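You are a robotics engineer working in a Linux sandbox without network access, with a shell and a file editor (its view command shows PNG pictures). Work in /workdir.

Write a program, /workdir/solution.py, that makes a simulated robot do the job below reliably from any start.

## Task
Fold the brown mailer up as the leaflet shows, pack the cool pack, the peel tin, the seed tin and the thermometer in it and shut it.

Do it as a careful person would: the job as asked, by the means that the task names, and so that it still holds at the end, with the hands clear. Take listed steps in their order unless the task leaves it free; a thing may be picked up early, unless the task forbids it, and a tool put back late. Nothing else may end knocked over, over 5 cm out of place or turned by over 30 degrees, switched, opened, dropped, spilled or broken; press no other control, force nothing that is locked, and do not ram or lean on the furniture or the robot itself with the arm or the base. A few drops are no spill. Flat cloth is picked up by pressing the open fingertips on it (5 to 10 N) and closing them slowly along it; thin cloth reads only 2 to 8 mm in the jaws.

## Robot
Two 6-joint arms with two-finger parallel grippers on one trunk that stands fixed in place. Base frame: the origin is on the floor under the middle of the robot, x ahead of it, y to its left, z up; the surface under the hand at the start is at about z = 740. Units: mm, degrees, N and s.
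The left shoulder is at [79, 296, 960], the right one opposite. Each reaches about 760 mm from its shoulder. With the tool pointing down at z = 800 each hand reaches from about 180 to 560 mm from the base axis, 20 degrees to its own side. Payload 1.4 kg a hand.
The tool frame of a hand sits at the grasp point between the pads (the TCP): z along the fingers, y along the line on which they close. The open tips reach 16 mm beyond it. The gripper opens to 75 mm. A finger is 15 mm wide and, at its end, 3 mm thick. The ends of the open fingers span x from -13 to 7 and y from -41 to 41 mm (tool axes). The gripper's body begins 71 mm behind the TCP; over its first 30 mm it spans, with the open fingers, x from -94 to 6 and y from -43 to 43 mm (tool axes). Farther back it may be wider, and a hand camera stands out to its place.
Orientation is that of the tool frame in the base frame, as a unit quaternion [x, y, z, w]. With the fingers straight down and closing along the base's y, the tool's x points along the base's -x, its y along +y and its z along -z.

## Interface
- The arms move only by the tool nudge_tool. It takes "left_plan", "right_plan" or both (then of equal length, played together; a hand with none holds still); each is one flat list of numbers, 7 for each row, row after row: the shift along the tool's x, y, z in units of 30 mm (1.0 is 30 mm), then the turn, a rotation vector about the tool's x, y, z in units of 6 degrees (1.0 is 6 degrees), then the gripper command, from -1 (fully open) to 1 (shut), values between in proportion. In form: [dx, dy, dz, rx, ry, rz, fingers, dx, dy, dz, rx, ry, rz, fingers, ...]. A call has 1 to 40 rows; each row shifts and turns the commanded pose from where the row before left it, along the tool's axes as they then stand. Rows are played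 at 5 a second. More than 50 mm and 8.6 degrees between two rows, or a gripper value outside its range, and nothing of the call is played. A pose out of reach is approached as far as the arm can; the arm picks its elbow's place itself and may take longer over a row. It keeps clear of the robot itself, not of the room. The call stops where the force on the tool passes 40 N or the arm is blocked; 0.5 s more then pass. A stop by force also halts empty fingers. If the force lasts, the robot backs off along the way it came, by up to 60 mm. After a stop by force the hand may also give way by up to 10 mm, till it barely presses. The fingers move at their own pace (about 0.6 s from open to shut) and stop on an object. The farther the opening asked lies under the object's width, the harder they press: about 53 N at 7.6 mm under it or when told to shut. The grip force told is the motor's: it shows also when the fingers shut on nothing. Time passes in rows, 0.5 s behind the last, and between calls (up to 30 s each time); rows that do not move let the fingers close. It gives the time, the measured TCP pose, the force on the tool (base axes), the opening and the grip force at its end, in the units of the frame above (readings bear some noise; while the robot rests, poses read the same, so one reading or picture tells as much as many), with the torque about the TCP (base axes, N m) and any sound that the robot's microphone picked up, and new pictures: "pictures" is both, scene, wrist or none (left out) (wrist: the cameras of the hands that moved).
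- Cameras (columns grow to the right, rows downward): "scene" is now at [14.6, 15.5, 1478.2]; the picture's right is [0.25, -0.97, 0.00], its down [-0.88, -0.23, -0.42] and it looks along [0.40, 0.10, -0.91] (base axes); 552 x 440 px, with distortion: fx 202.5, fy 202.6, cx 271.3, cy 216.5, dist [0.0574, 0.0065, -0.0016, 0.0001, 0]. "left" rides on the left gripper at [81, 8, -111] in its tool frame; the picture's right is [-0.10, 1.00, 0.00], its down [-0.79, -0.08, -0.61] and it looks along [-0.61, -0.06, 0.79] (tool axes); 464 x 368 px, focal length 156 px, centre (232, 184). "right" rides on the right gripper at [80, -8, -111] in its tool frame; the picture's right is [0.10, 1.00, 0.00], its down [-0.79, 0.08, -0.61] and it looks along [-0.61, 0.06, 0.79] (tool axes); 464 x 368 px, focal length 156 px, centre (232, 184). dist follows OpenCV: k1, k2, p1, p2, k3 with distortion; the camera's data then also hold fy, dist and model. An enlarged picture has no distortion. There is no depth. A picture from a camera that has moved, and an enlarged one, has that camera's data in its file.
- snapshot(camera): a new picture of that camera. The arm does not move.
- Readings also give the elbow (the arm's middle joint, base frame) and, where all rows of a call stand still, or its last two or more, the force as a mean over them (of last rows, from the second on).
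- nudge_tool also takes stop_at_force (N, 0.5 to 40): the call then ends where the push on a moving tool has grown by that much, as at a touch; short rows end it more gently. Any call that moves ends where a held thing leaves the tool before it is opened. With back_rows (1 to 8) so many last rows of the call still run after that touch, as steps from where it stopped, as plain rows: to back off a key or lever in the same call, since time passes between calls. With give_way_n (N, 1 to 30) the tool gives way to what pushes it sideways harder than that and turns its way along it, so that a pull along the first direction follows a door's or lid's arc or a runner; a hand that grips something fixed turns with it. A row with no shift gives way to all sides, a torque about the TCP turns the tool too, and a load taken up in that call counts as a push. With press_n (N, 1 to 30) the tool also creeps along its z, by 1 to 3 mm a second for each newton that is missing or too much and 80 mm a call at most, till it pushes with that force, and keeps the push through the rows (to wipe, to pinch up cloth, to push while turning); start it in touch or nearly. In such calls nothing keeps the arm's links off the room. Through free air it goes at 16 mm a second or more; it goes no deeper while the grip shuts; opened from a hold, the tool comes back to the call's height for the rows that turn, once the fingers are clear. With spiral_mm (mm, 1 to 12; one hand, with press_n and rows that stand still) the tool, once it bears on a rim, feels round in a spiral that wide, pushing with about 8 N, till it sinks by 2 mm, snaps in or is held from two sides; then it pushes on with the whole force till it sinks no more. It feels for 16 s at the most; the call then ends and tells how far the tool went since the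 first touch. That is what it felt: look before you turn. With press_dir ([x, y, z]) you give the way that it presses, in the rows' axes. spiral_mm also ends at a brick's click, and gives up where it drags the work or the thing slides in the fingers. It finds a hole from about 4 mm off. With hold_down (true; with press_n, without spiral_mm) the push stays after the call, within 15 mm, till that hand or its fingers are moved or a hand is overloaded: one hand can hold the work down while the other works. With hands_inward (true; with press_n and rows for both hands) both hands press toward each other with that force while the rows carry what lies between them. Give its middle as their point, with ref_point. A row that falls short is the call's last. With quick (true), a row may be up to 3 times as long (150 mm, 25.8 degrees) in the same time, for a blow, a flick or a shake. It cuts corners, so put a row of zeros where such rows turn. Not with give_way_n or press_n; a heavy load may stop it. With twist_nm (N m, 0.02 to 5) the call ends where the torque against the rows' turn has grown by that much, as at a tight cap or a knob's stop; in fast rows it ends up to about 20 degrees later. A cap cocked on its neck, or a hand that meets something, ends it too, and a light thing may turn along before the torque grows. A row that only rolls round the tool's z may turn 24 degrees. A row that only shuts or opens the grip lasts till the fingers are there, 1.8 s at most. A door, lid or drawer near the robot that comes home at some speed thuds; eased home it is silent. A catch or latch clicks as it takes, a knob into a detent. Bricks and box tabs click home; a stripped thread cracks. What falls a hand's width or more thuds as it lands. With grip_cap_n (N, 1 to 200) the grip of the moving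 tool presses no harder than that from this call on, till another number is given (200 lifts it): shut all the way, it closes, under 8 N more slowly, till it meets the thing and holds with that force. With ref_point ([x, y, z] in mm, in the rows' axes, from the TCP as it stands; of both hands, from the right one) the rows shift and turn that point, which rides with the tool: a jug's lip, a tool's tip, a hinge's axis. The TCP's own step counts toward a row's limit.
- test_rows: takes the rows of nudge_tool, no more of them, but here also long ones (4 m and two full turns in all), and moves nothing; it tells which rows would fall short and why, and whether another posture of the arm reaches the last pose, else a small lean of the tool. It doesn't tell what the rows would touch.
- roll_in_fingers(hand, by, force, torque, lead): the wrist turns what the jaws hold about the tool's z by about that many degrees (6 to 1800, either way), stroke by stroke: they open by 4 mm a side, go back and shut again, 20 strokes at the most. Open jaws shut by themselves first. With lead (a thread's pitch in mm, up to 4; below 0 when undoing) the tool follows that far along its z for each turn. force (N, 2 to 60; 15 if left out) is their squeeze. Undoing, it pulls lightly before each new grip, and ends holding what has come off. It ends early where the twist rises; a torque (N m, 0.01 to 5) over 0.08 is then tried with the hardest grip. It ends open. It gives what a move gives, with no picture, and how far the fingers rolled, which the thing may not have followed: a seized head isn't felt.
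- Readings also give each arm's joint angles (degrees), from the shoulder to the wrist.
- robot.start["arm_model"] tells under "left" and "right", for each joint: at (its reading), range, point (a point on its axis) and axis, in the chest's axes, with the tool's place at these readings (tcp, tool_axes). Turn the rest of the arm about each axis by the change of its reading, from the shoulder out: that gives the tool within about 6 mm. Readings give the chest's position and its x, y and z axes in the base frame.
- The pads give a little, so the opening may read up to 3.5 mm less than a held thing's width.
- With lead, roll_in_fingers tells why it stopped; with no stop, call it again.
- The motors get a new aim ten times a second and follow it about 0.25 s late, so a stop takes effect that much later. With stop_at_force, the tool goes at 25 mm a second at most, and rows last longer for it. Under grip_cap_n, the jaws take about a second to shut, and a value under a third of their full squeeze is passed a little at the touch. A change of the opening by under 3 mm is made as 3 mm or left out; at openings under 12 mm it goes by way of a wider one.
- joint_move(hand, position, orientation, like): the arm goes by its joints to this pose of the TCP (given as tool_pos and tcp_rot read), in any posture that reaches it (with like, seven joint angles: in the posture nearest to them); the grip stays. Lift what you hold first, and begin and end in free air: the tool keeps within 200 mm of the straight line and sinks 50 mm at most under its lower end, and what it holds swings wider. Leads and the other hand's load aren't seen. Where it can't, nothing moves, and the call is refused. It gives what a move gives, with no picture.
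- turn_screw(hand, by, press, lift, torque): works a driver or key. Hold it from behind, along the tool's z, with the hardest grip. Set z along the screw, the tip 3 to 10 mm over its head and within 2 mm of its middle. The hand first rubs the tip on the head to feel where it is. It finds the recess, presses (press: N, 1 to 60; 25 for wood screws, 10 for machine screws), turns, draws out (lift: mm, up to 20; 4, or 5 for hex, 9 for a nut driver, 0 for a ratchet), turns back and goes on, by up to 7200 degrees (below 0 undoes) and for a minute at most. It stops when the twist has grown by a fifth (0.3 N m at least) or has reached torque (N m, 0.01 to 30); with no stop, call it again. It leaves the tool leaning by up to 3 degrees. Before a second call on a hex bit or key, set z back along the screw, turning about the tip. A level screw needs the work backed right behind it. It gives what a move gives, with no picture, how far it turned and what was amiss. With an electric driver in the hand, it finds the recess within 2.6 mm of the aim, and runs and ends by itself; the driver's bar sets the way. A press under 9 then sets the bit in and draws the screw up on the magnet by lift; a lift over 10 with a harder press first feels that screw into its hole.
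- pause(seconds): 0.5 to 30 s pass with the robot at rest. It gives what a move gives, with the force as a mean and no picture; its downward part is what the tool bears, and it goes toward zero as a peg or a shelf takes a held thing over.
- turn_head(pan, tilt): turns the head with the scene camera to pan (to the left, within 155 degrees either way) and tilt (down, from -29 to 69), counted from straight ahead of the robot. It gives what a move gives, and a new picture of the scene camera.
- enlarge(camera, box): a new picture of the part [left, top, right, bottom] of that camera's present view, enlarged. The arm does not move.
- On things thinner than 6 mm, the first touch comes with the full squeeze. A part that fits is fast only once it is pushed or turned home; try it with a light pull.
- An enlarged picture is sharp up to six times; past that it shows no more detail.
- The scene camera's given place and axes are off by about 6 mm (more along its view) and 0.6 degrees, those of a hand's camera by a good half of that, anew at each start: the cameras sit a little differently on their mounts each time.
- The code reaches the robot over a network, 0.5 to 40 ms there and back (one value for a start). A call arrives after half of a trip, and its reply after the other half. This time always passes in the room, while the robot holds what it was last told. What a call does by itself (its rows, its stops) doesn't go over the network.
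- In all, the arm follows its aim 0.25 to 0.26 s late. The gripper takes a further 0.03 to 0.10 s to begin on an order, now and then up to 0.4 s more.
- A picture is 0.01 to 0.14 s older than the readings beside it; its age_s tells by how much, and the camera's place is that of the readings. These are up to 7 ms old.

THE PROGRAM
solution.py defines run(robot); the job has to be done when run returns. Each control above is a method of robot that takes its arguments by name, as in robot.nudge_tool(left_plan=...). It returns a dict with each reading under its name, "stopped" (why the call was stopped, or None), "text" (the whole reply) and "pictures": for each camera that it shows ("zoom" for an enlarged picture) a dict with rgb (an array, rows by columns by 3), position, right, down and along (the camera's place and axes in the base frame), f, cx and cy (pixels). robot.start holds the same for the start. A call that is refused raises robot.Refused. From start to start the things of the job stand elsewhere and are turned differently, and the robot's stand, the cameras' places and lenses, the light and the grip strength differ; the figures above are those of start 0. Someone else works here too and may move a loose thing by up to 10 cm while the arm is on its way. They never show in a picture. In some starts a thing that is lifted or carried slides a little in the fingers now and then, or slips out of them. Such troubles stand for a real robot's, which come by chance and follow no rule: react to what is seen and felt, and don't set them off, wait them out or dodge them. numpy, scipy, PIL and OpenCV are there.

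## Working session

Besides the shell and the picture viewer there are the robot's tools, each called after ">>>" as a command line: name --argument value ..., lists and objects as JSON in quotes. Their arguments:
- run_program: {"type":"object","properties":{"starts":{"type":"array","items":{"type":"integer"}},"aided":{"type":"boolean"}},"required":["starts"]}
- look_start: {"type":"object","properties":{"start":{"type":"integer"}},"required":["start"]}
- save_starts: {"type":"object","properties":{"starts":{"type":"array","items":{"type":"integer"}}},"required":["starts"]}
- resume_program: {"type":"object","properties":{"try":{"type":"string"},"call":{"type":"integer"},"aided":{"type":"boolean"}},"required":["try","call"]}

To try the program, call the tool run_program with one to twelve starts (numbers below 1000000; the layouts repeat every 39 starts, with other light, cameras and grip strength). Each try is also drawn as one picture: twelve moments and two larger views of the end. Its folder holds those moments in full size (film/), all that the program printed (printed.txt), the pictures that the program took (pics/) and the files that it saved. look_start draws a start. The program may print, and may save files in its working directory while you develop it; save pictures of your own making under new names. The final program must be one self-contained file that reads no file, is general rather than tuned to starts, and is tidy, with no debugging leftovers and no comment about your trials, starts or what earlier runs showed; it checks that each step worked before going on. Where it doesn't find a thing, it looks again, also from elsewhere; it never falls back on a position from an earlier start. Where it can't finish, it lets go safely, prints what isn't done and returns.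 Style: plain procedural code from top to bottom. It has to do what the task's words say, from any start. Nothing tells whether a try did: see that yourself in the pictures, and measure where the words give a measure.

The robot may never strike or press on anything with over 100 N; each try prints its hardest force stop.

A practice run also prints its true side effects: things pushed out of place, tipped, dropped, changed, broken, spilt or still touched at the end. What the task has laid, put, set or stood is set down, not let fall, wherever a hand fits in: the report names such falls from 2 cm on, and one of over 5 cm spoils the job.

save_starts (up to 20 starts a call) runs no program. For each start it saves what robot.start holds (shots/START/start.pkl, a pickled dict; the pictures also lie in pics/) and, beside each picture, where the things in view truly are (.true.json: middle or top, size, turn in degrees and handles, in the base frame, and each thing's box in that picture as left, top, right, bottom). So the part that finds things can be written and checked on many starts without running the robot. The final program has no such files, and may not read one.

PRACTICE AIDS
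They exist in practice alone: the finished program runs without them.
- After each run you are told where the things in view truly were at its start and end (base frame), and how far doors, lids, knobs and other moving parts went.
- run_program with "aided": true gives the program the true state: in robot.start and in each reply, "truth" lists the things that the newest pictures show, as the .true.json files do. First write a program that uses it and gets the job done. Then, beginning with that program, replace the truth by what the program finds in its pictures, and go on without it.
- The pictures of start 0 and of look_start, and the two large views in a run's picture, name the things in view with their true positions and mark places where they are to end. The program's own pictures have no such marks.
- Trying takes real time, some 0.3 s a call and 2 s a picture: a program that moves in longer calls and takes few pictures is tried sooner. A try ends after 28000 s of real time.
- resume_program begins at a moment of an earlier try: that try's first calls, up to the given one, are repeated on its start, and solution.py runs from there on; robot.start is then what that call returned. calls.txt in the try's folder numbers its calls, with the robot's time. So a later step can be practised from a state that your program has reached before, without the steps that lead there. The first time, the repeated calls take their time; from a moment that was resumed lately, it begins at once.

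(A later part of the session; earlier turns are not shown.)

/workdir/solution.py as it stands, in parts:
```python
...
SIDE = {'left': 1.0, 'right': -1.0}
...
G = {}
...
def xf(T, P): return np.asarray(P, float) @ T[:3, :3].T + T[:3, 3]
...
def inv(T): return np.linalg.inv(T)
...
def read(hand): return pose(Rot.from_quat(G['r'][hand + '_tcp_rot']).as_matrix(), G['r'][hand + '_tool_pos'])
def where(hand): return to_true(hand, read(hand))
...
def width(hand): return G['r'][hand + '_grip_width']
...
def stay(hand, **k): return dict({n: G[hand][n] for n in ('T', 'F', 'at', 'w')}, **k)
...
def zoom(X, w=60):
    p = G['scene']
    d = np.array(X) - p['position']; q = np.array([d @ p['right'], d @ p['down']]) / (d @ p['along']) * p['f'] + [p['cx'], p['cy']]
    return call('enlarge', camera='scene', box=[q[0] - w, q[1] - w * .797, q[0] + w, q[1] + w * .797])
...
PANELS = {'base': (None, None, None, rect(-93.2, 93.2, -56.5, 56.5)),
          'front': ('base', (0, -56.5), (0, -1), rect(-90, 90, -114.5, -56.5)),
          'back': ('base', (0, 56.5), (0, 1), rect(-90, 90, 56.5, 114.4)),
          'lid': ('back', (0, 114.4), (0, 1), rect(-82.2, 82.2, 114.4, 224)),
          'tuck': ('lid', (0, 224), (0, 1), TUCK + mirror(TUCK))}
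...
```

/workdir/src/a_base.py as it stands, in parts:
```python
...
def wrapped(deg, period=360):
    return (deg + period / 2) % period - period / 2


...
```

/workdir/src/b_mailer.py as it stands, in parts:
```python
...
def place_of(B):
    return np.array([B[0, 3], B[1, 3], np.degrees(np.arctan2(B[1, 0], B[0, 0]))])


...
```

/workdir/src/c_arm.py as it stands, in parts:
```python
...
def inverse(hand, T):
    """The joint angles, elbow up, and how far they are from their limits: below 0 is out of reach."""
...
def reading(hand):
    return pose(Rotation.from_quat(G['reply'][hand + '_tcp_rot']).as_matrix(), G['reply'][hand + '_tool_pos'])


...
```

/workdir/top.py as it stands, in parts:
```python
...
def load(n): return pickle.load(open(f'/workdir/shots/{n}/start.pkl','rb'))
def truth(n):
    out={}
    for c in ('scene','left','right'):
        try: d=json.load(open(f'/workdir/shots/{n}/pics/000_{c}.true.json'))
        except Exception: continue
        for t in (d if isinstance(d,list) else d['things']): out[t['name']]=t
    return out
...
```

```bash
cd /workdir; cat ds.py tt.py t13.py top.py geo.py lib.py mont.py; ls shots/5 shots/5/pics; cat shots/5/pics/*scene*.true.json | head -c 2500
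```

```text
exec(open('/workdir/lib.py').read())
import os
def dataset(runs):
    out=[]
    for r in runs:
        try: E=entries(r)
        except Exception: continue
        d=glob.glob(f'/workdir/runs/{r}*')[0]
        for e in E:
            if 'left_tool_pos' in e: last=e
            if e.get('kind')=='enlarge' and 'args' in e and e['args']['camera']=='scene' and 'truth' in e and os.path.exists(f"{d}/L{e['n']:03d}_zoom.png"):
                B,ang=truth_state(e); out.append(dict(run=r,n=e['n'],file=f"{d}/L{e['n']:03d}_zoom.png",p=e['pics']['zoom'],B=B,ang=ang,e=e,r=last))
    return out
if __name__=='__main__':
    D=dataset(['%03d'%i for i in range(30,69)])
    for r in sorted({d['run'] for d in D}): print(r,[d['n'] for d in D if d['run']==r][::max(1,len([d for d in D if d['run']==r])//6)],end='; ')
    print(D[0]['p'])
import sys,time
exec(open('/workdir/ds.py').read().split("if __name__")[0])
D=dataset(['%03d'%i for i in range(39,69)])
for f in ('src/a_base','src/b_mailer','trk'): exec(open(f'/workdir/{f}.py').read())
NM={}
for k in PANELS: NM[k.replace('front ear','fear').replace('back ear','bear').replace(' right','R').replace(' left','L')]=k
G.update(edge=245,grey=np.array([4.7,.3,.03]))
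def pic(d):
    p=dict(d['p']); p['rgb']=cv2.imread(d['file'])[...,::-1].copy(); p['pose']=cam_pose(p)@EYE; G['r']=d['r']; return p
def draw(p,B,folds,im,col):
    for T,loop in zip(frames(folds).values(),LOOPS): cv2.polylines(im,[np.int32(project(p,xf(B@T,loop))*16)],True,col,1,cv2.LINE_AA,4)
EYE=np.eye(4)
exec(open('/workdir/tt.py').read())
EYE=np.load('tmp/eye24.npy'); rng=np.random.default_rng(0)
sel=[('039',79),('039',125),('043',58),('043',85),('043',143),('045',118),('045',163),('045',191),('045',218),('049',150),('049',183),('049',213),('049',239),('051',254),('053',262),('055',284),('054',286),('056',290),('058',292),('058',329),('060',339),('060',352),('060',374),('063',383),('063',400),('064',383),('065',404),('067',409),('068',412)]
ims=[]
for run,n in sel:
    c=[d for d in D if d['run']==run and d['n']>=n and d['B']]
    if not c: continue
    d=c[0]; p=pic(d)
    known={}
    for o in D:
        if o['run']==run and o['n']<=d['n']: known.update(o['ang'])
    ang={**d['e']['G'].get('ang',{}),**known}
    if int(run)>=58 and d['n']>290 or int(run)>=59: ang.update({k:90 for k in('fearL','fearR','bearL','bearR','back')}); ang.update(d['ang'])
    folds={NM[k]:v for k,v in ang.items() if k in NM}
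    latched=[e for e in END.values() if folds.get('inner'+e,0)>90 and folds.get('outer'+e,0)>88]
    names=[NM[k] for k in d['ang'] if not any(k.startswith(w) and NM[k].endswith(e) for e in latched for w in('outer','top','inner','fear','bear'))]
    names=[k for k in PANELS if k in names and (abs(folds[k])>3 or k in('tuck','lid','front','back'))]
    g={k:v+(rng.uniform(-12,12) if k in names else 0) for k,v in folds.items()}
    Bt=np.array([d['B'][0],d['B'][1],d['B'][3]]); t0=time.time()
    B,f=fit_mailer(p,flat(*(Bt+rng.uniform(-1,1,3)*[10,10,4])),g,{k:(folds[k]-45,folds[k]+45) for k in names})
    print(run,d['n'],(place_of(B)-Bt).round(1),' '.join(f"{k.replace(' right','R').replace(' left','L').replace(' ','')}:{folds[k]:.0f}{f[k]-folds[k]:+.0f}" for k in names),'%.1fs'%(time.time()-t0),flush=True)
    im=p['rgb'][...,::-1].copy(); draw(p,B,f,im,(0,255,0)); cv2.putText(im,f"{run} {d['n']}",(3,20),0,.7,(0,255,255),2); ims.append(im)
while len(ims)%6: ims.append(ims[0]*0)
cv2.imwrite('tmp/m.png',cv2.resize(np.vstack([np.hstack(ims[i:i+6]) for i in range(0,len(ims),6)]),None,fx=.55,fy=.55,interpolation=cv2.INTER_AREA))
import pickle,numpy as np,cv2,json,sys
def load(n): return pickle.load(open(f'/workdir/shots/{n}/start.pkl','rb'))
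def truth(n):
    out={}
    for c in ('scene','left','right'):
        try: d=json.load(open(f'/workdir/shots/{n}/pics/000_{c}.true.json'))
        except Exception: continue
        for t in (d if isinstance(d,list) else d['things']): out[t['name']]=t
    return out
def topdown(p,z=740,x=(0,1000),y=(-800,800),s=4):
    X,Y=np.meshgrid(np.arange(x[1],x[0],-s),np.arange(y[1],y[0],-s),indexing='ij')
    d=np.stack([X,Y,X*0+z],-1)-np.array(p['position'],float)
    R=np.array([p['right'],p['down'],p['along']]); c=d@R.T
    u,v=c[...,0]/c[...,2],c[...,1]/c[...,2]
    k=p.get('dist',[0]*5); r=u*u+v*v; g=1+k[0]*r+k[1]*r*r
    u,v=u*g+2*k[2]*u*v+k[3]*(r+2*u*u),v*g+k[2]*(r+2*v*v)+2*k[3]*u*v
    return cv2.remap(p['rgb'],(u*p['f']+p['cx']-.5).astype('f4'),(v*p.get('fy',p['f'])+p['cy']-.5).astype('f4'),cv2.INTER_LINEAR)
if __name__=='__main__':
    ims=[]
    for n in map(int,sys.argv[1:]):
        im=topdown(load(n)['pictures']['scene'])[...,::-1].copy(); cv2.putText(im,str(n),(3,14),0,.5,(0,255,255)); ims.append(im)
    while len(ims)%4: ims.append(ims[0]*0)
    cv2.imwrite('tmp/m.png',np.vstack([np.hstack(ims[i:i+4]) for i in range(0,len(ims),4)]))
from scipy.spatial import ConvexHull
def mirror(P): return [(-u, v) for u, v in P][::-1]
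def flipv(P): return [(u, -v) for u, v in P][::-1]
EAR = [(90, 60), (138, 60), (141.7, 63.3), (141.7, 96.3), (117, 110.5), (90, 112.3)]
WING = [(82.2, 117.5), (93, 120), (104, 126.5), (117, 141), (131, 163.5), (131, 200.5), (82.2, 217.5)]
TUCK = [(77.2, 224), (77.2, 254.5), (75.5, 263), (70.8, 270), (63.6, 274.8), (55.2, 276.5)]
def rect(u0, u1, v0, v1): return [(u0, v0), (u1, v0), (u1, v1), (u0, v1)]
# name: parent, point on the crease, way out from it, outline in the flat blank
PANELS = {'base': (None, None, None, rect(-93.2, 93.2, -56.5, 56.5)),
          'front': ('base', (0, -56.5), (0, -1), rect(-90, 90, -114.5, -56.5)),
          'back': ('base', (0, 56.5), (0, 1), rect(-90, 90, 56.5, 114.4)),
          'lid': ('back', (0, 114.4), (0, 1), rect(-82.2, 82.2, 114.4, 224)),
          'tuck': ('lid', (0, 224), (0, 1), TUCK + mirror(TUCK))}
for s, n in ((1, 'R'), (-1, 'L')):
    m = (lambda P: P) if s > 0 else mirror
    PANELS['fear' + n] = ('front', (90 * s, 0), (s, 0), m(flipv(EAR)))
    PANELS['bear' + n] = ('back', (90 * s, 0), (s, 0), m(EAR))
    PANELS['outer' + n] = ('base', (93.2 * s, 0), (s, 0), m(rect(93.2, 151.3, -57.7, 57.7)))
    PANELS['top' + n] = ('outer' + n, (151.3 * s, 0), (s, 0), m(rect(151.3, 158.1, -54.5, 54.5)))
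    PANELS['inner' + n] = ('top' + n, (158.1 * s, 0), (s, 0), m([(158.1, -54.2), (213.5, -51), (213.5, 51), (158.1, 54.2)]))
    PANELS['wing' + n] = ('lid', (82.2 * s, 0), (s, 0), m(WING))
def frames(ang):
    F = {'base': np.eye(4)}
    for n, (par, c, d, _) in PANELS.items():
        if par:
            R = rot([d[1], -d[0], 0], ang.get(n, 0)); c = np.array([*c, 1.4])
            F[n] = F[par] @ pose(R, c - R @ c)
    return F
class Hull:
    def __init__(s, V, step=6):
        s.V = np.array(V, float); h = ConvexHull(s.V); s.E = np.unique(h.equations.round(6), axis=0); s.tri = h.simplices
        ed = set()
        for i, t in enumerate(h.simplices):
            for k in range(3):
                if abs(h.equations[i, :3] @ h.equations[h.neighbors[i, k], :3]) < .9999: ed.add(tuple(sorted(np.delete(t, k))))
        s.edges = list(ed); s.N = h.equations[:, :3]
        s.P = np.concatenate([np.linspace(s.V[a], s.V[b], 2 + int(np.linalg.norm(s.V[a] - s.V[b]) / step)) for a, b in ed])
    def dist(s, X): return (X @ s.E[:, :3].T + s.E[:, 3]).max(1)
def block(x0, x1, y0, y1, z0, z1): return [(x, y, z) for x in (x0, x1) for y in (y0, y1) for z in (z0, z1)]
def drum(c, ax, r, a, b, n=10):
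    ax = np.array(ax, float); ax /= np.linalg.norm(ax); e = np.cross(ax, [.3, .5, .81]); e /= np.linalg.norm(e); f = np.cross(ax, e)
    return [np.array(c) + ax * t + r * (e * np.cos(k * 2 * np.pi / n) + f * np.sin(k * 2 * np.pi / n)) for t in (a, b) for k in range(n)]
FSEC = [(16, -6, 3), (0, -15, 5.5), (-20, -38, 10), (-33, -50, 16), (-56, -92, 28)]
FING = [[Hull([(x, s * y, z) for z, x0, t in FSEC[i:i + 2] for x in (x0, 6.5) for y in (0, t)], 4) for i in range(4)] for s in (-1, 1)]
BODY = [Hull(block(-94, 6, -43, 43, -101, -56)), Hull(drum((-44, 0, 0), (0, 0, 1), 32, -200, -101)), Hull(block(67, 97, -22, 22, -130, -96)), Hull(block(0, 70, -8, 8, -128, -108))]
PH = {n: Hull([(u, v, z) for u, v in p[3] for z in (0, 2.8)], 4) for n, p in PANELS.items()}
def hand_parts(T, w):
    out = [(f'fing{i}', h, T @ pose(np.eye(3), [0, s * w / 2, 0])) for s, hs in zip((-1, 1), FING) for i, h in enumerate(hs)]
    return out + [(n, h, T) for n, h in zip(('body', 'motor', 'cam', 'rod'), BODY)]
def arm_parts(hand, T):
    q = ik(hand, T)[0]; _, P, A = fk(hand, q, True); out = []
    a5 = (P[4] - P[5]) / 39.5; up = P[3] - P[5]; up /= np.linalg.norm(up)
    for n, a, b, r in (('upper', P[1], P[2], 42), ('fore', P[2], P[3], 36)):
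        out.append((n, Hull(drum(a, b - a, r, -r * .8, np.linalg.norm(b - a) + r * .5, 8), 15), np.eye(4)))
    out.append(('j4', Hull(drum(P[3], A[3], 33, -38, 38, 10), 12), np.eye(4)))
    out.append(('j5', Hull(drum(P[5], a5, 31, 30, 92, 10), 12), np.eye(4)))
    out.append(('link', Hull(drum(P[3], A[3], 30, -35, 35, 8) + drum(P[5], a5, 30, 30, 42, 8), 12), np.eye(4)))
    return out
def box_parts(B, ang): return [(n, PH[n], B @ F) for n, F in frames(ang).items()]
def clearance(A, B):
    out = {}
    for n, h, T in A:
        for m, g, S in B:
            D = np.linalg.inv(S) @ T
            d = min(g.dist(xf(D, h.P)).min(), h.dist(xf(np.linalg.inv(D), g.P)).min())
            out[n, m] = min(d, out.get((n, m), 1e9))
    return out
def closest(A, B, k=3, lim=1e9):
    c = sorted(clearance(A, B).items(), key=lambda t: t[1])[:k]
    return ' '.join(f'{a}/{b}:{d:.0f}' for (a, b), d in c if d < lim)
def render(groups, B, views=((0, 89.9), (0, 5), (90, 5), (40, 30)), size=420, scale=.85, centre=(0, 20, 70)):
    ims = []; Bi = np.linalg.inv(B)
    for az, el in views:
        R = (rot([0, 0, 1], az) @ rot([1, 0, 0], 90 - el)); im = np.full((size, size, 3), 255, 'u1'); zb = np.full((size, size), -1e9)
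        for parts, col in groups:
            for n, h, T in parts:
                V = (xf(Bi @ T, h.V) - centre) @ R; N = h.N @ (Bi @ T)[:3, :3].T @ R
                Q = np.c_[size / 2 + V[:, 0] * scale, size / 2 - V[:, 1] * scale]
                for t, nn in zip(h.tri, N):
                    if nn[2] < .02: continue
                    m = np.zeros((size, size), 'u1'); cv2.fillConvexPoly(m, np.round(Q[t] * 16).astype('i4'), 1, shift=4); ys, xs = np.nonzero(m)
                    z = np.clip(V[t[0], 2] - (nn[0] * (xs - Q[t[0], 0]) - nn[1] * (ys - Q[t[0], 1])) / scale / nn[2], V[t, 2].min(), V[t, 2].max()); ok = z > zb[ys, xs]
                    zb[ys[ok], xs[ok]] = z[ok]; im[ys[ok], xs[ok]] = np.array(col) * (.65 + .35 * (nn @ [.4, .5, .77]))
        ims.append(im)
    return np.hstack(ims)
def mind(A, B): return min(clearance(A, B).values())
for f in ('kin','motion','dev0','vis0','cal0','geo','job'): exec(open(f'/workdir/{f}.py').read())
def scene(B, ang, L=None, R=None, wl=0, wr=0, out=None):
    g=[(box_parts(B,ang),(90,150,210))]; P={}
    for h,T,w,c in (('left',L,wl,(220,140,90)),('right',R,wr,(110,200,110))):
        if T is None: continue
        P[h]=hand_parts(T,w)+arm_parts(h,T); g.append((P[h],c)); q,m=ik(h,T)
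        low=min(xf(S,hh.V)[:,2].min() for n,hh,S in P[h] if n!='fing0')-740
        print(h[0],'margin %.0f'%m,q.round(),'low %.0f'%low,'| box',closest(P[h],g[0][0],4,25))
    if len(P)==2: print('  hands',closest(P['left'],P['right']))
    im=render(g,B) if out else None
    if out: cv2.imwrite(out,im)
    return im
import sys,cv2,numpy as np
# usage: mont.py out cols scale [r] files...
out=sys.argv[1];cols=int(sys.argv[2]);sc=float(sys.argv[3]);fs=sys.argv[4:]
rot=False
if fs[0]=='r': rot=True;fs=fs[1:]
ims=[]
for f in fs:
    im=cv2.imread(f)
    if rot: im=im[::-1,::-1].copy()
    im=cv2.resize(im,None,fx=sc,fy=sc,interpolation=cv2.INTER_AREA if sc<1 else cv2.INTER_CUBIC)
    cv2.putText(im,f.split('/')[-1][:-4],(3,14),0,0.5,(0,255,255),1)
    ims.append(im)
h=max(i.shape[0] for i in ims);w=max(i.shape[1] for i in ims)
rows=(len(ims)+cols-1)//cols
M=np.zeros((rows*h,cols*w,3),np.uint8)
for k,i in enumerate(ims): M[k//cols*h:k//cols*h+i.shape[0],k%cols*w:k%cols*w+i.shape[1]]=i
cv2.imwrite(out,M)
shots/5:
pics
start.pkl

shots/5/pics:
000_left.json
000_left.png
000_left.true.json
000_right.json
000_right.png
000_right.true.json
000_scene.json
000_scene.png
000_scene.true.json
{"time_s": 0.0, "things": [{"name": "brown mailer", "centre": [394.0, -56.0, 741.0], "size": [186.0, 113.0, 3.0], "yaw": 81.0, "tilt": 0, "foot_top_z": [740.0, 743.0], "box": [250, 191, 312, 228]}, {"name": "cool pack", "centre": [452.0, 309.0, 749.0], "size": [84.0, 50.0, 18.0], "yaw": -163.0, "tilt": 0, "foot_top_z": [740.0, 758.0], "box": [152, 187, 174, 213]}, {"name": "brown mailer inside", "top": [390.0, -56.0, 743.0], "size": [142.0, 86.0], "yaw": 81.0}, {"name": "peel tin", "centre": [300.0, 157.0, 749.0], "size": [46.0, 46.0, 18.0], "yaw": -113.0, "tilt": 0, "foot_top_z": [740.0, 758.0],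 "box": [204, 234, 221, 250]}, {"name": "seed tin", "centre": [288.0, -334.0, 749.0], "size": [46.0, 46.0, 18.0], "yaw": -133.0, "tilt": 0, "foot_top_z": [740.0, 758.0], "box": [371, 224, 389, 240]}, {"name": "thermometer", "centre": [402.0, -337.0, 748.0], "size": [60.0, 32.0, 16.0], "yaw": -171.0, "tilt": 0, "foot_top_z": [740.0, 756.0], "box": [363, 189, 379, 209]}, {"name": "brown mailer right back ear", "centre": [328.0, 70.0, 741.0], "handles": [[335.0, 89.0, 741.0]], "moves": "turns", "axis": [0.99, -0.16, 0.0], "pivot": [322.0, 46.0, 741.0], "now": 0.0, "shut_open": [90.0, 0.0], "box": [233, 224, 252, 241]}, {"name": "brown mailer right lid wing", "centre": [241.0, 72.0, 741.0], "handles": [[233.0, 94.0, 741.0]], "moves": "turns", "axis": [0.99, -0.16, 0.0], "pivot": [241.0, 51.0, 741.0], "now": 0.0, "shut_open": [90.0, 0.0], "box": [231, 243, 252, 277]}, {"name": "brown mailer right outer wall", "centre": [413.0, 65.0, 741.0], "moves": "turns", "axis": [0.99, -0.16, 0.0], "pivot": [408.0, 36.0, 741.0], "now": -0.0, "shut_open": [90.0, 0.0], "box": [231, 190, 254, 224]}, {"name": "brown mailer right wall top", "centre": [418.0, 97.0, 741.0], "moves": "turns", "axis": [0.99, -0.16, 0.0], "pivot": [417.0, 93.0, 741.0], "now": 0.0, "shut_open": [90.0, 0.0], "box": [229, 190, 236, 221]}, {"name": "brown mailer right inner wall", "centre": [423.0, 128.0, 741.0], "handles": [[426.0, 149.0, 741.0]], "moves": "turns", "axis": [0.99, -0.16, 0.0], "pivot": [418.0, 100.0, 741.0], "now": 0.0, "shut_open": [90.0, 0.0], "box": [211, 190, 234, 221]}, {"name": "brown mailer back wall", "centre": [309.0, -43.0, 741.0], "moves": "turns", "axis": [0.16, 0.99, 0.0], "pivot": [338.0, -48.0, 741.0], "now": -0.0, "shut_open": [90.0, 0.0], "box": [249, 224, 311, 246]}, {"name": "brown mailer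 lid", "centre": [226.0, -30.0, 741.0], "moves": "turns", "axis": [0.16, 0.99, 0.0], "pivot
```

View /workdir/start0/pics/000_scene.png

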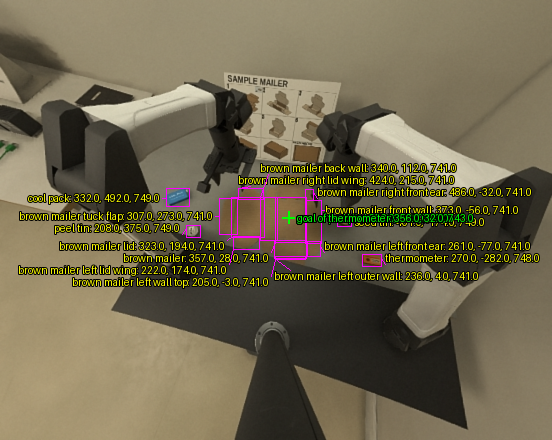

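```bash
cd /workdir; python3 top.py 0 3 7 11 15 19 23 27 31 35 37 38; tail -3 runs/068_start24/calls.txt; ls runs/068_start24 | head -20; ls -la --time-style=full-iso runs/ | tail -12; grep -n "def \|G\[" old/dev1.py | head -5
```

```text
410 669.7 s joint_move
411 670.5 s joint_move
412 670.5 s enlarge
L386_right.png
L387_zoom.png
L390_zoom.png
L392_zoom.png
L394_zoom.png
L397_zoom.png
L399_zoom.png
L401_zoom.png
L403_zoom.png
L405_zoom.png
L408_zoom.png
L412_zoom.png
calls.txt
film
film.png
log.pkl
pics
printed.txt
solution.py
drwxr-xr-x  4 agent agent 4096 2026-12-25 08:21:10.328638502 +0000 057_start24
drwxr-xr-x  4 agent agent 4096 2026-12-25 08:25:53.916638502 +0000 058_start24
drwxr-xr-x  4 agent agent 4096 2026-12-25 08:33:18.500638502 +0000 059_start24
drwxr-xr-x  4 agent agent 4096 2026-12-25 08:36:31.196638502 +0000 060_start24
drwxr-xr-x  4 agent agent 4096 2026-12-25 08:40:10.456638502 +0000 061_start24
drwxr-xr-x  4 agent agent 4096 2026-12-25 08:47:03.492638502 +0000 062_start24
drwxr-xr-x  4 agent agent 4096 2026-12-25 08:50:26.336638502 +0000 063_start24
drwxr-xr-x  4 agent agent 4096 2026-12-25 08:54:22.360638502 +0000 064_start24
drwxr-xr-x  4 agent agent 4096 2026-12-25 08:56:36.456638502 +0000 065_start24
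drwxr-xr-x  4 agent agent 4096 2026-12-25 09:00:40.264638502 +0000 066_start24
drwxr-xr-x  4 agent agent 4096 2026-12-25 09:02:04.064638502 +0000 067_start24
drwxr-xr-x  4 agent agent 4096 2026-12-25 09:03:47.604638502 +0000 068_start24
1:def where(hand):
3:def tipped(p, *a):
6:def tip_of(T):
8:def go(mm=30, deg=7, **k):
16:def truth_blank():
```

View /workdir/tmp/m.png

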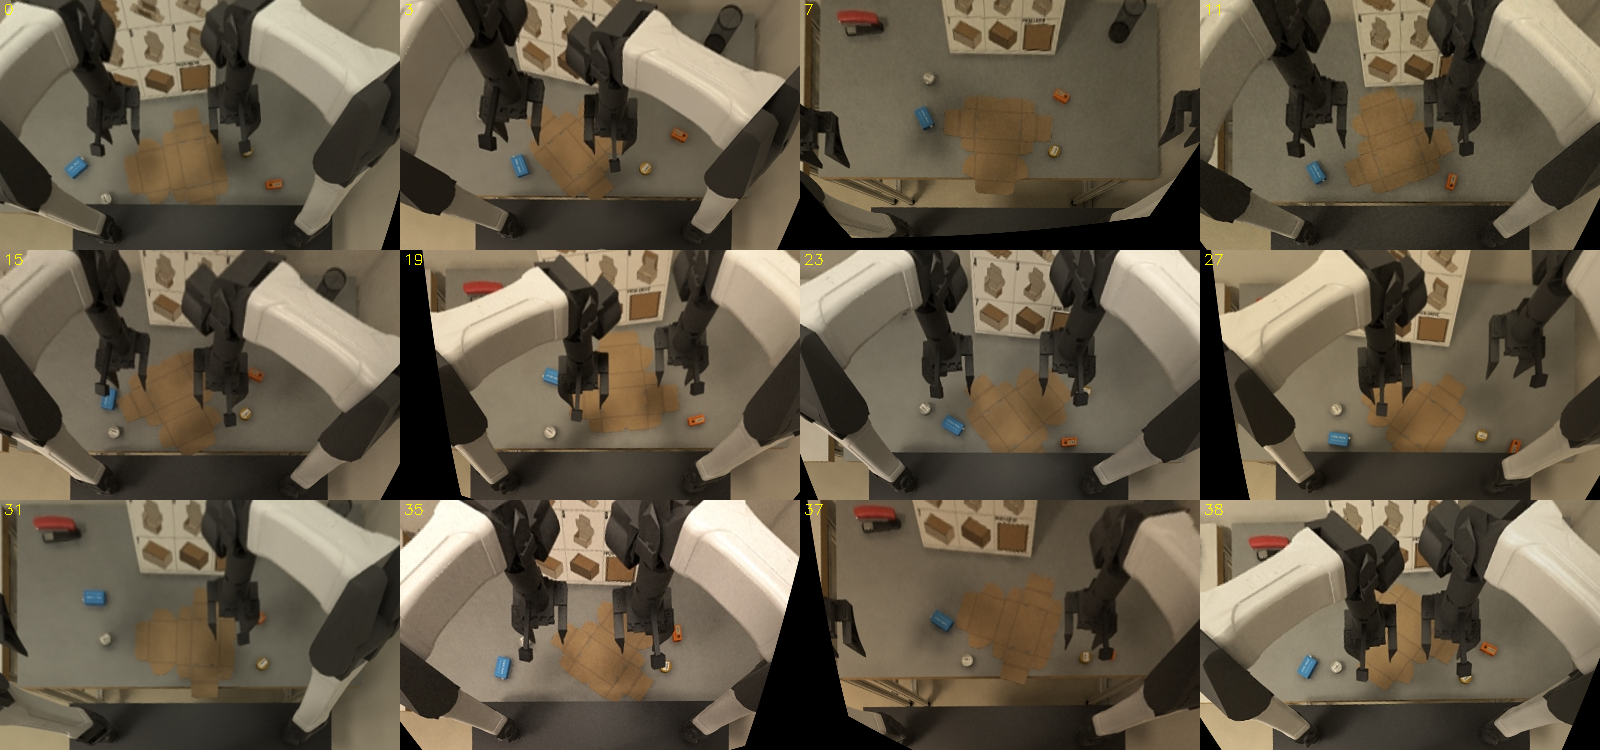

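```bash
cd /workdir; mkdir -p dev; cat > dev/dev.py <<'EOF'
import pickle, glob, time, sys
np.set_printoptions(precision=1, suppress=True, linewidth=170)
LOG = [0]
def dbg(*a): pass
def say(*a): print(LOG[0] - 1, *a)
def strip(b):
    if isinstance(b, dict): return {x: strip(y) for x, y in b.items() if x not in ('rgb', 'robot', 'arm_model') and not callable(y)}
    return b
def log(kind, r, **k):
    d = strip(r); d.update(k, kind=kind, n=LOG[0], G=strip({a: b for a, b in G.items() if a != 'reply'}))
    if not DRY:
        for c, p in r.get('pictures', {}).items(): cv2.imwrite(f'L{LOG[0]:03d}_{c}.png', p['rgb'][..., ::-1])
        pickle.dump(d, open('log.pkl', 'ab'))
    LOG[0] += 1
    if r.get('truth'): TRUTH[:] = r['truth']
    if r.get('stopped'): say('STOPPED', r['stopped'][:80])
    if r.get('heard'): say('heard', r['heard'])
DRY = False; TRUTH = []
def mark(tag):
    LOG[0] -= 1; log('mark', dict(G['reply'], pictures={}, stopped=None, heard=None, truth=None), tag=tag); say('MARK', tag, 't=%.0f' % G['reply']['time'])
def entries(name):
    f = open(glob.glob(f'/workdir/runs/{name}_*/log.pkl')[0], 'rb'); out = []
    while True:
        try: out.append(pickle.load(f))
        except EOFError: return out
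def picture(name, e):
    c, p = next(iter(e['pictures'].items())); p = dict(p)
    p['rgb'] = cv2.imread(glob.glob(f"/workdir/runs/{name}_*/L{e['n']:03d}_{c}.png")[0])[..., ::-1].copy(); return p
def resume(robot, name, n):
    L = [e for e in entries(name) if e['n'] <= n]
    G.update(L[-1]['G']); G['robot'] = robot
    G['reply'] = robot.start if 'left_tool_pos' in robot.start else [e for e in L if 'left_tool_pos' in e][-1]
    LOG[0] = n; log('start', G['reply'])
def true_state(truth):
    ang = {}; B = None
    for t in truth or []:
        if t['name'] == 'brown mailer': B = np.array([*t['centre'][:2], t['yaw'], t['tilt']])
        if 'now' in t and t['name'].startswith('brown'):
            w = t['name'].split()[2:]; s = ' ' + w[0] if w[0] in ('left', 'right') else ''; w = ' '.join(w[bool(s):])
            ang[{'front wall': 'front', 'back wall': 'back', 'tuck flap': 'tuck', 'outer wall': 'outer', 'inner wall': 'inner', 'wall top': 'top', 'lid wing': 'wing'}.get(w, w) + s] = t['now']
    return B, ang, {t['name']: t for t in truth or [] if 'centre' in t}
def short(k): return ''.join(w[0] for w in k.split()[:-1]) + k.split()[-1][0].upper() if ' ' in k else k
def report(tag, names=None):
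    B, ang, _ = true_state(TRUTH); b = place_of(G['B'])
    off = '' if B is None else 'err %s tilt %d' % (np.array([*(b - B[:3])[:2], wrapped(b[2] - B[2])]), B[3])
    say(tag, b.round(), off, ' '.join(f"{short(k)}:{G['folds'].get(k, 0):.0f}" + (f'/{ang[k]:.0f}' if k in ang else '') for k in PANELS
                                      if (names is None or k in names) and abs(G['folds'].get(k, 0)) + abs(ang.get(k, 0)) > 3 or abs(G['folds'].get(k, 0) - ang.get(k, G['folds'].get(k, 0))) > 8))
def report_item(name):
    t = true_state(TRUTH)[2].get(name); p = G['things'].get(name)
    say(name, p if p is None else p.round(), *([] if t is None else ['true', t['centre'], t['yaw'], t['tilt']]))
def sh(tag, hand):
    g = stay(hand); Bi = inv(G['B']); p = xf(Bi @ where(hand), g['point'])
    say(tag, hand[0], p, 'miss', p - xf(Bi @ g['T'], g['point']), 'F', Bi[:3, :3] @ G['reply'][hand + '_contact_force'], 'w', width(hand))
def peek(tag=''):
    if not PEEK: return
    zoom(xf(G['B'], [0, 20, 50]), 230); B, ang, _ = true_state(TRUTH)
    say('peek', tag, B, ' '.join(f'{short(n)}:{a:.0f}' for n, a in sorted(ang.items()) if abs(a) > 1.5))
PEEK = False
EOF
cat > build.py <<'EOF'
import sys, glob, re
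src = '\n\n'.join(open(f).read().strip('\n') + '\n' for f in sorted(glob.glob('/workdir/src/*.py')))
if sys.argv[1:] == ['final']:
    src = ''.join(l for l in src.splitlines(True) if not l.lstrip().startswith('dbg('))
    assert 'dbg' not in src
else:
    src += '\n' + open('/workdir/dev/dev.py').read() + ''.join('\n' + open(f).read() for f in sys.argv[1:])
open('/workdir/solution.py', 'w').write(src)
compile(src, 'solution.py', 'exec')
EOF
cat > nlib.py <<'EOF'
import glob
for f in sorted(glob.glob('/workdir/src/*.py')) + ['/workdir/dev/dev.py']: exec(compile(open(f).read(), f, 'exec'))
exec(open('/workdir/top.py').read().split("if __name__")[0])
DRY = True
EOF
cat > u1.py <<'EOF'
exec(open('nlib.py').read())
for n in range(39):
    G['reply']=r=load(n)
    s=''
    for h in SIDE:
        q,m=inverse(h,reading(h)); j=np.delete(r[h+'_joint angles'],2)
        s+=f" {reading(h)[:3,3].round()} m{m:.0f} d{abs(q-j).max():.0f}"
    if n%3==1 or 'd0' not in s and 'd1' not in s: print(n,s)
print(r.keys()); print({k:v for k,v in r['pictures']['scene'].items() if k!='rgb'})
EOF
python3 u1.py; python3 - <<'EOF'
import pickle
f=open('/workdir/runs/051_start24/log.pkl','rb')
while True:
    try: e=pickle.load(f)
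    except EOFError: break
    if 'click' in str(e.get('text','')): print({k:v for k,v in e.items() if 'click' in str(v) and k!='G' and k!='text'}, [l for l in e['text'].split('\n') if 'click' in l])
EOF
```

```text
1  [324.  82. 952.] m15 d0 [ 275. -190. 1025.] m3 d0
4  [ 259.   88. 1011.] m5 d0 [ 358. -167.  952.] m16 d0
7  [254. 469. 982.] m12 d0 [ 336. -515.  954.] m13 d0
10  [200. 518. 982.] m12 d0 [271. -46. 952.] m16 d0
13  [342. 506. 952.] m14 d0 [ 352. -179.  952.] m16 d0
16  [317. 238. 986.] m11 d0 [268. -58. 977.] m11 d0
19  [273.  31. 952.] m15 d0 [ 335. -210.  951.] m18 d0
22  [272. 579. 952.] m14 d0 [322. -91. 952.] m15 d0
25  [ 226.  496. 1026.] m2 d0 [320. -99. 953.] m16 d0
28  [209. 621. 953.] m15 d0 [ 310. -364.  952.] m18 d0
31  [ 249.  478. 1015.] m5 d0 [326. -75. 953.] m14 d0
34  [363. 159. 953.] m14 d0 [ 361. -161.  953.] m15 d0
37  [295. 405. 951.] m19 d0 [ 311. -247.  952.] m19 d0
dict_keys(['stopped', 'text', 'time', 'left_tool_pos', 'left_tcp_rot', 'left_contact_force', 'left_ft_torque', 'left_grip_width', 'left_finger_force', 'left_joint angles', 'left_elbow', 'right_tool_pos', 'right_tcp_rot', 'right_contact_force', 'right_ft_torque', 'right_grip_width', 'right_finger_force', 'right_joint angles', 'right_elbow', 'chest position', 'chest axes', 'head pan, tilt', 'pictures', 'arm_model'])
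{'position': array([  20. ,    7. , 1481.5]), 'right': array([ 0.1, -1. ,  0. ]), 'down': array([-0.9, -0.1, -0.5]), 'along': array([ 0.5,  0. , -0.9]), 'f': 243.2, 'cx': 271.3, 'cy': 216.5, 'fy': 243.4, 'dist': array([ 0.1,  0. , -0. ,  0. ,  0. ]), 'model': 'radial', 'age_s': 0.03}
{'heard': 'click, click'} ['heard: click, click']
```

```bash
cd /workdir; cat > u1.py <<'EOF'
exec(open('nlib.py').read())
S=set()
for n in range(39):
    r=load(n)
    S.add(tuple((c,p['rgb'].shape,round(p['f']/4)*4,'dist' in p) for c,p in sorted(r['pictures'].items())))
for s in sorted(S): print(s)
print([ (round(load(n)['pictures']['left']['f'],1),load(n)['pictures']['left']['cx']) for n in range(8)])
for n in range(39):
    T=truth(n); print(n,[ (k,v['centre'][:2],v.get('yaw')) for k,v in T.items() if 'mailer' not in k and k not in('cool pack','peel tin','seed tin','thermometer') and 'centre' in v]) if n<4 else 0
EOF
python3 u1.py
```

```text
(('left', (368, 464, 3), 156, False), ('right', (368, 464, 3), 156, False), ('scene', (440, 552, 3), 200, True))
(('left', (368, 464, 3), 156, False), ('right', (368, 464, 3), 156, False), ('scene', (440, 552, 3), 204, True))
(('left', (368, 464, 3), 156, False), ('right', (368, 464, 3), 156, False), ('scene', (440, 552, 3), 208, True))
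(('left', (368, 464, 3), 156, False), ('right', (368, 464, 3), 156, False), ('scene', (440, 552, 3), 212, True))
(('left', (368, 464, 3), 156, False), ('right', (368, 464, 3), 156, False), ('scene', (440, 552, 3), 216, True))
(('left', (368, 464, 3), 156, False), ('right', (368, 464, 3), 156, False), ('scene', (440, 552, 3), 220, True))
(('left', (368, 464, 3), 156, False), ('right', (368, 464, 3), 156, False), ('scene', (440, 552, 3), 228, True))
(('left', (368, 464, 3), 156, False), ('right', (368, 464, 3), 156, False), ('scene', (440, 552, 3), 232, True))
(('left', (368, 464, 3), 156, False), ('right', (368, 464, 3), 156, False), ('scene', (440, 552, 3), 236, True))
(('left', (368, 464, 3), 156, False), ('right', (368, 464, 3), 156, False), ('scene', (440, 552, 3), 244, True))
(('left', (368, 464, 3), 156, False), ('right', (368, 464, 3), 156, False), ('scene', (440, 552, 3), 248, True))
(('left', (368, 464, 3), 156, False), ('right', (368, 464, 3), 156, False), ('scene', (440, 552, 3), 252, True))
(('left', (368, 464, 3), 156, False), ('right', (368, 464, 3), 156, False), ('scene', (440, 552, 3), 256, True))
(('left', (368, 464, 3), 156, False), ('right', (368, 464, 3), 156, False), ('scene', (440, 552, 3), 260, True))
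(('left', (368, 464, 3), 156, False), ('right', (368, 464, 3), 156, False), ('scene', (440, 552, 3), 264, True))
(('left', (368, 464, 3), 156, False), ('right', (368, 464, 3), 156, False), ('scene', (440, 552, 3), 268, True))
(('left', (368, 464, 3), 156, False), ('right', (368, 464, 3), 156, False), ('scene', (440, 552, 3), 276, True))
(('left', (368, 464, 3), 156, False), ('right', (368, 464, 3), 156, False), ('scene', (440, 552, 3), 280, True))
[(156.5, 232.0), (156.5, 232.0), (156.5, 232.0), (156.5, 232.0), (156.5, 232.0), (156.5, 232.0), (156.5, 232.0), (156.5, 232.0)]
0 []
1 []
2 []
3 []
```

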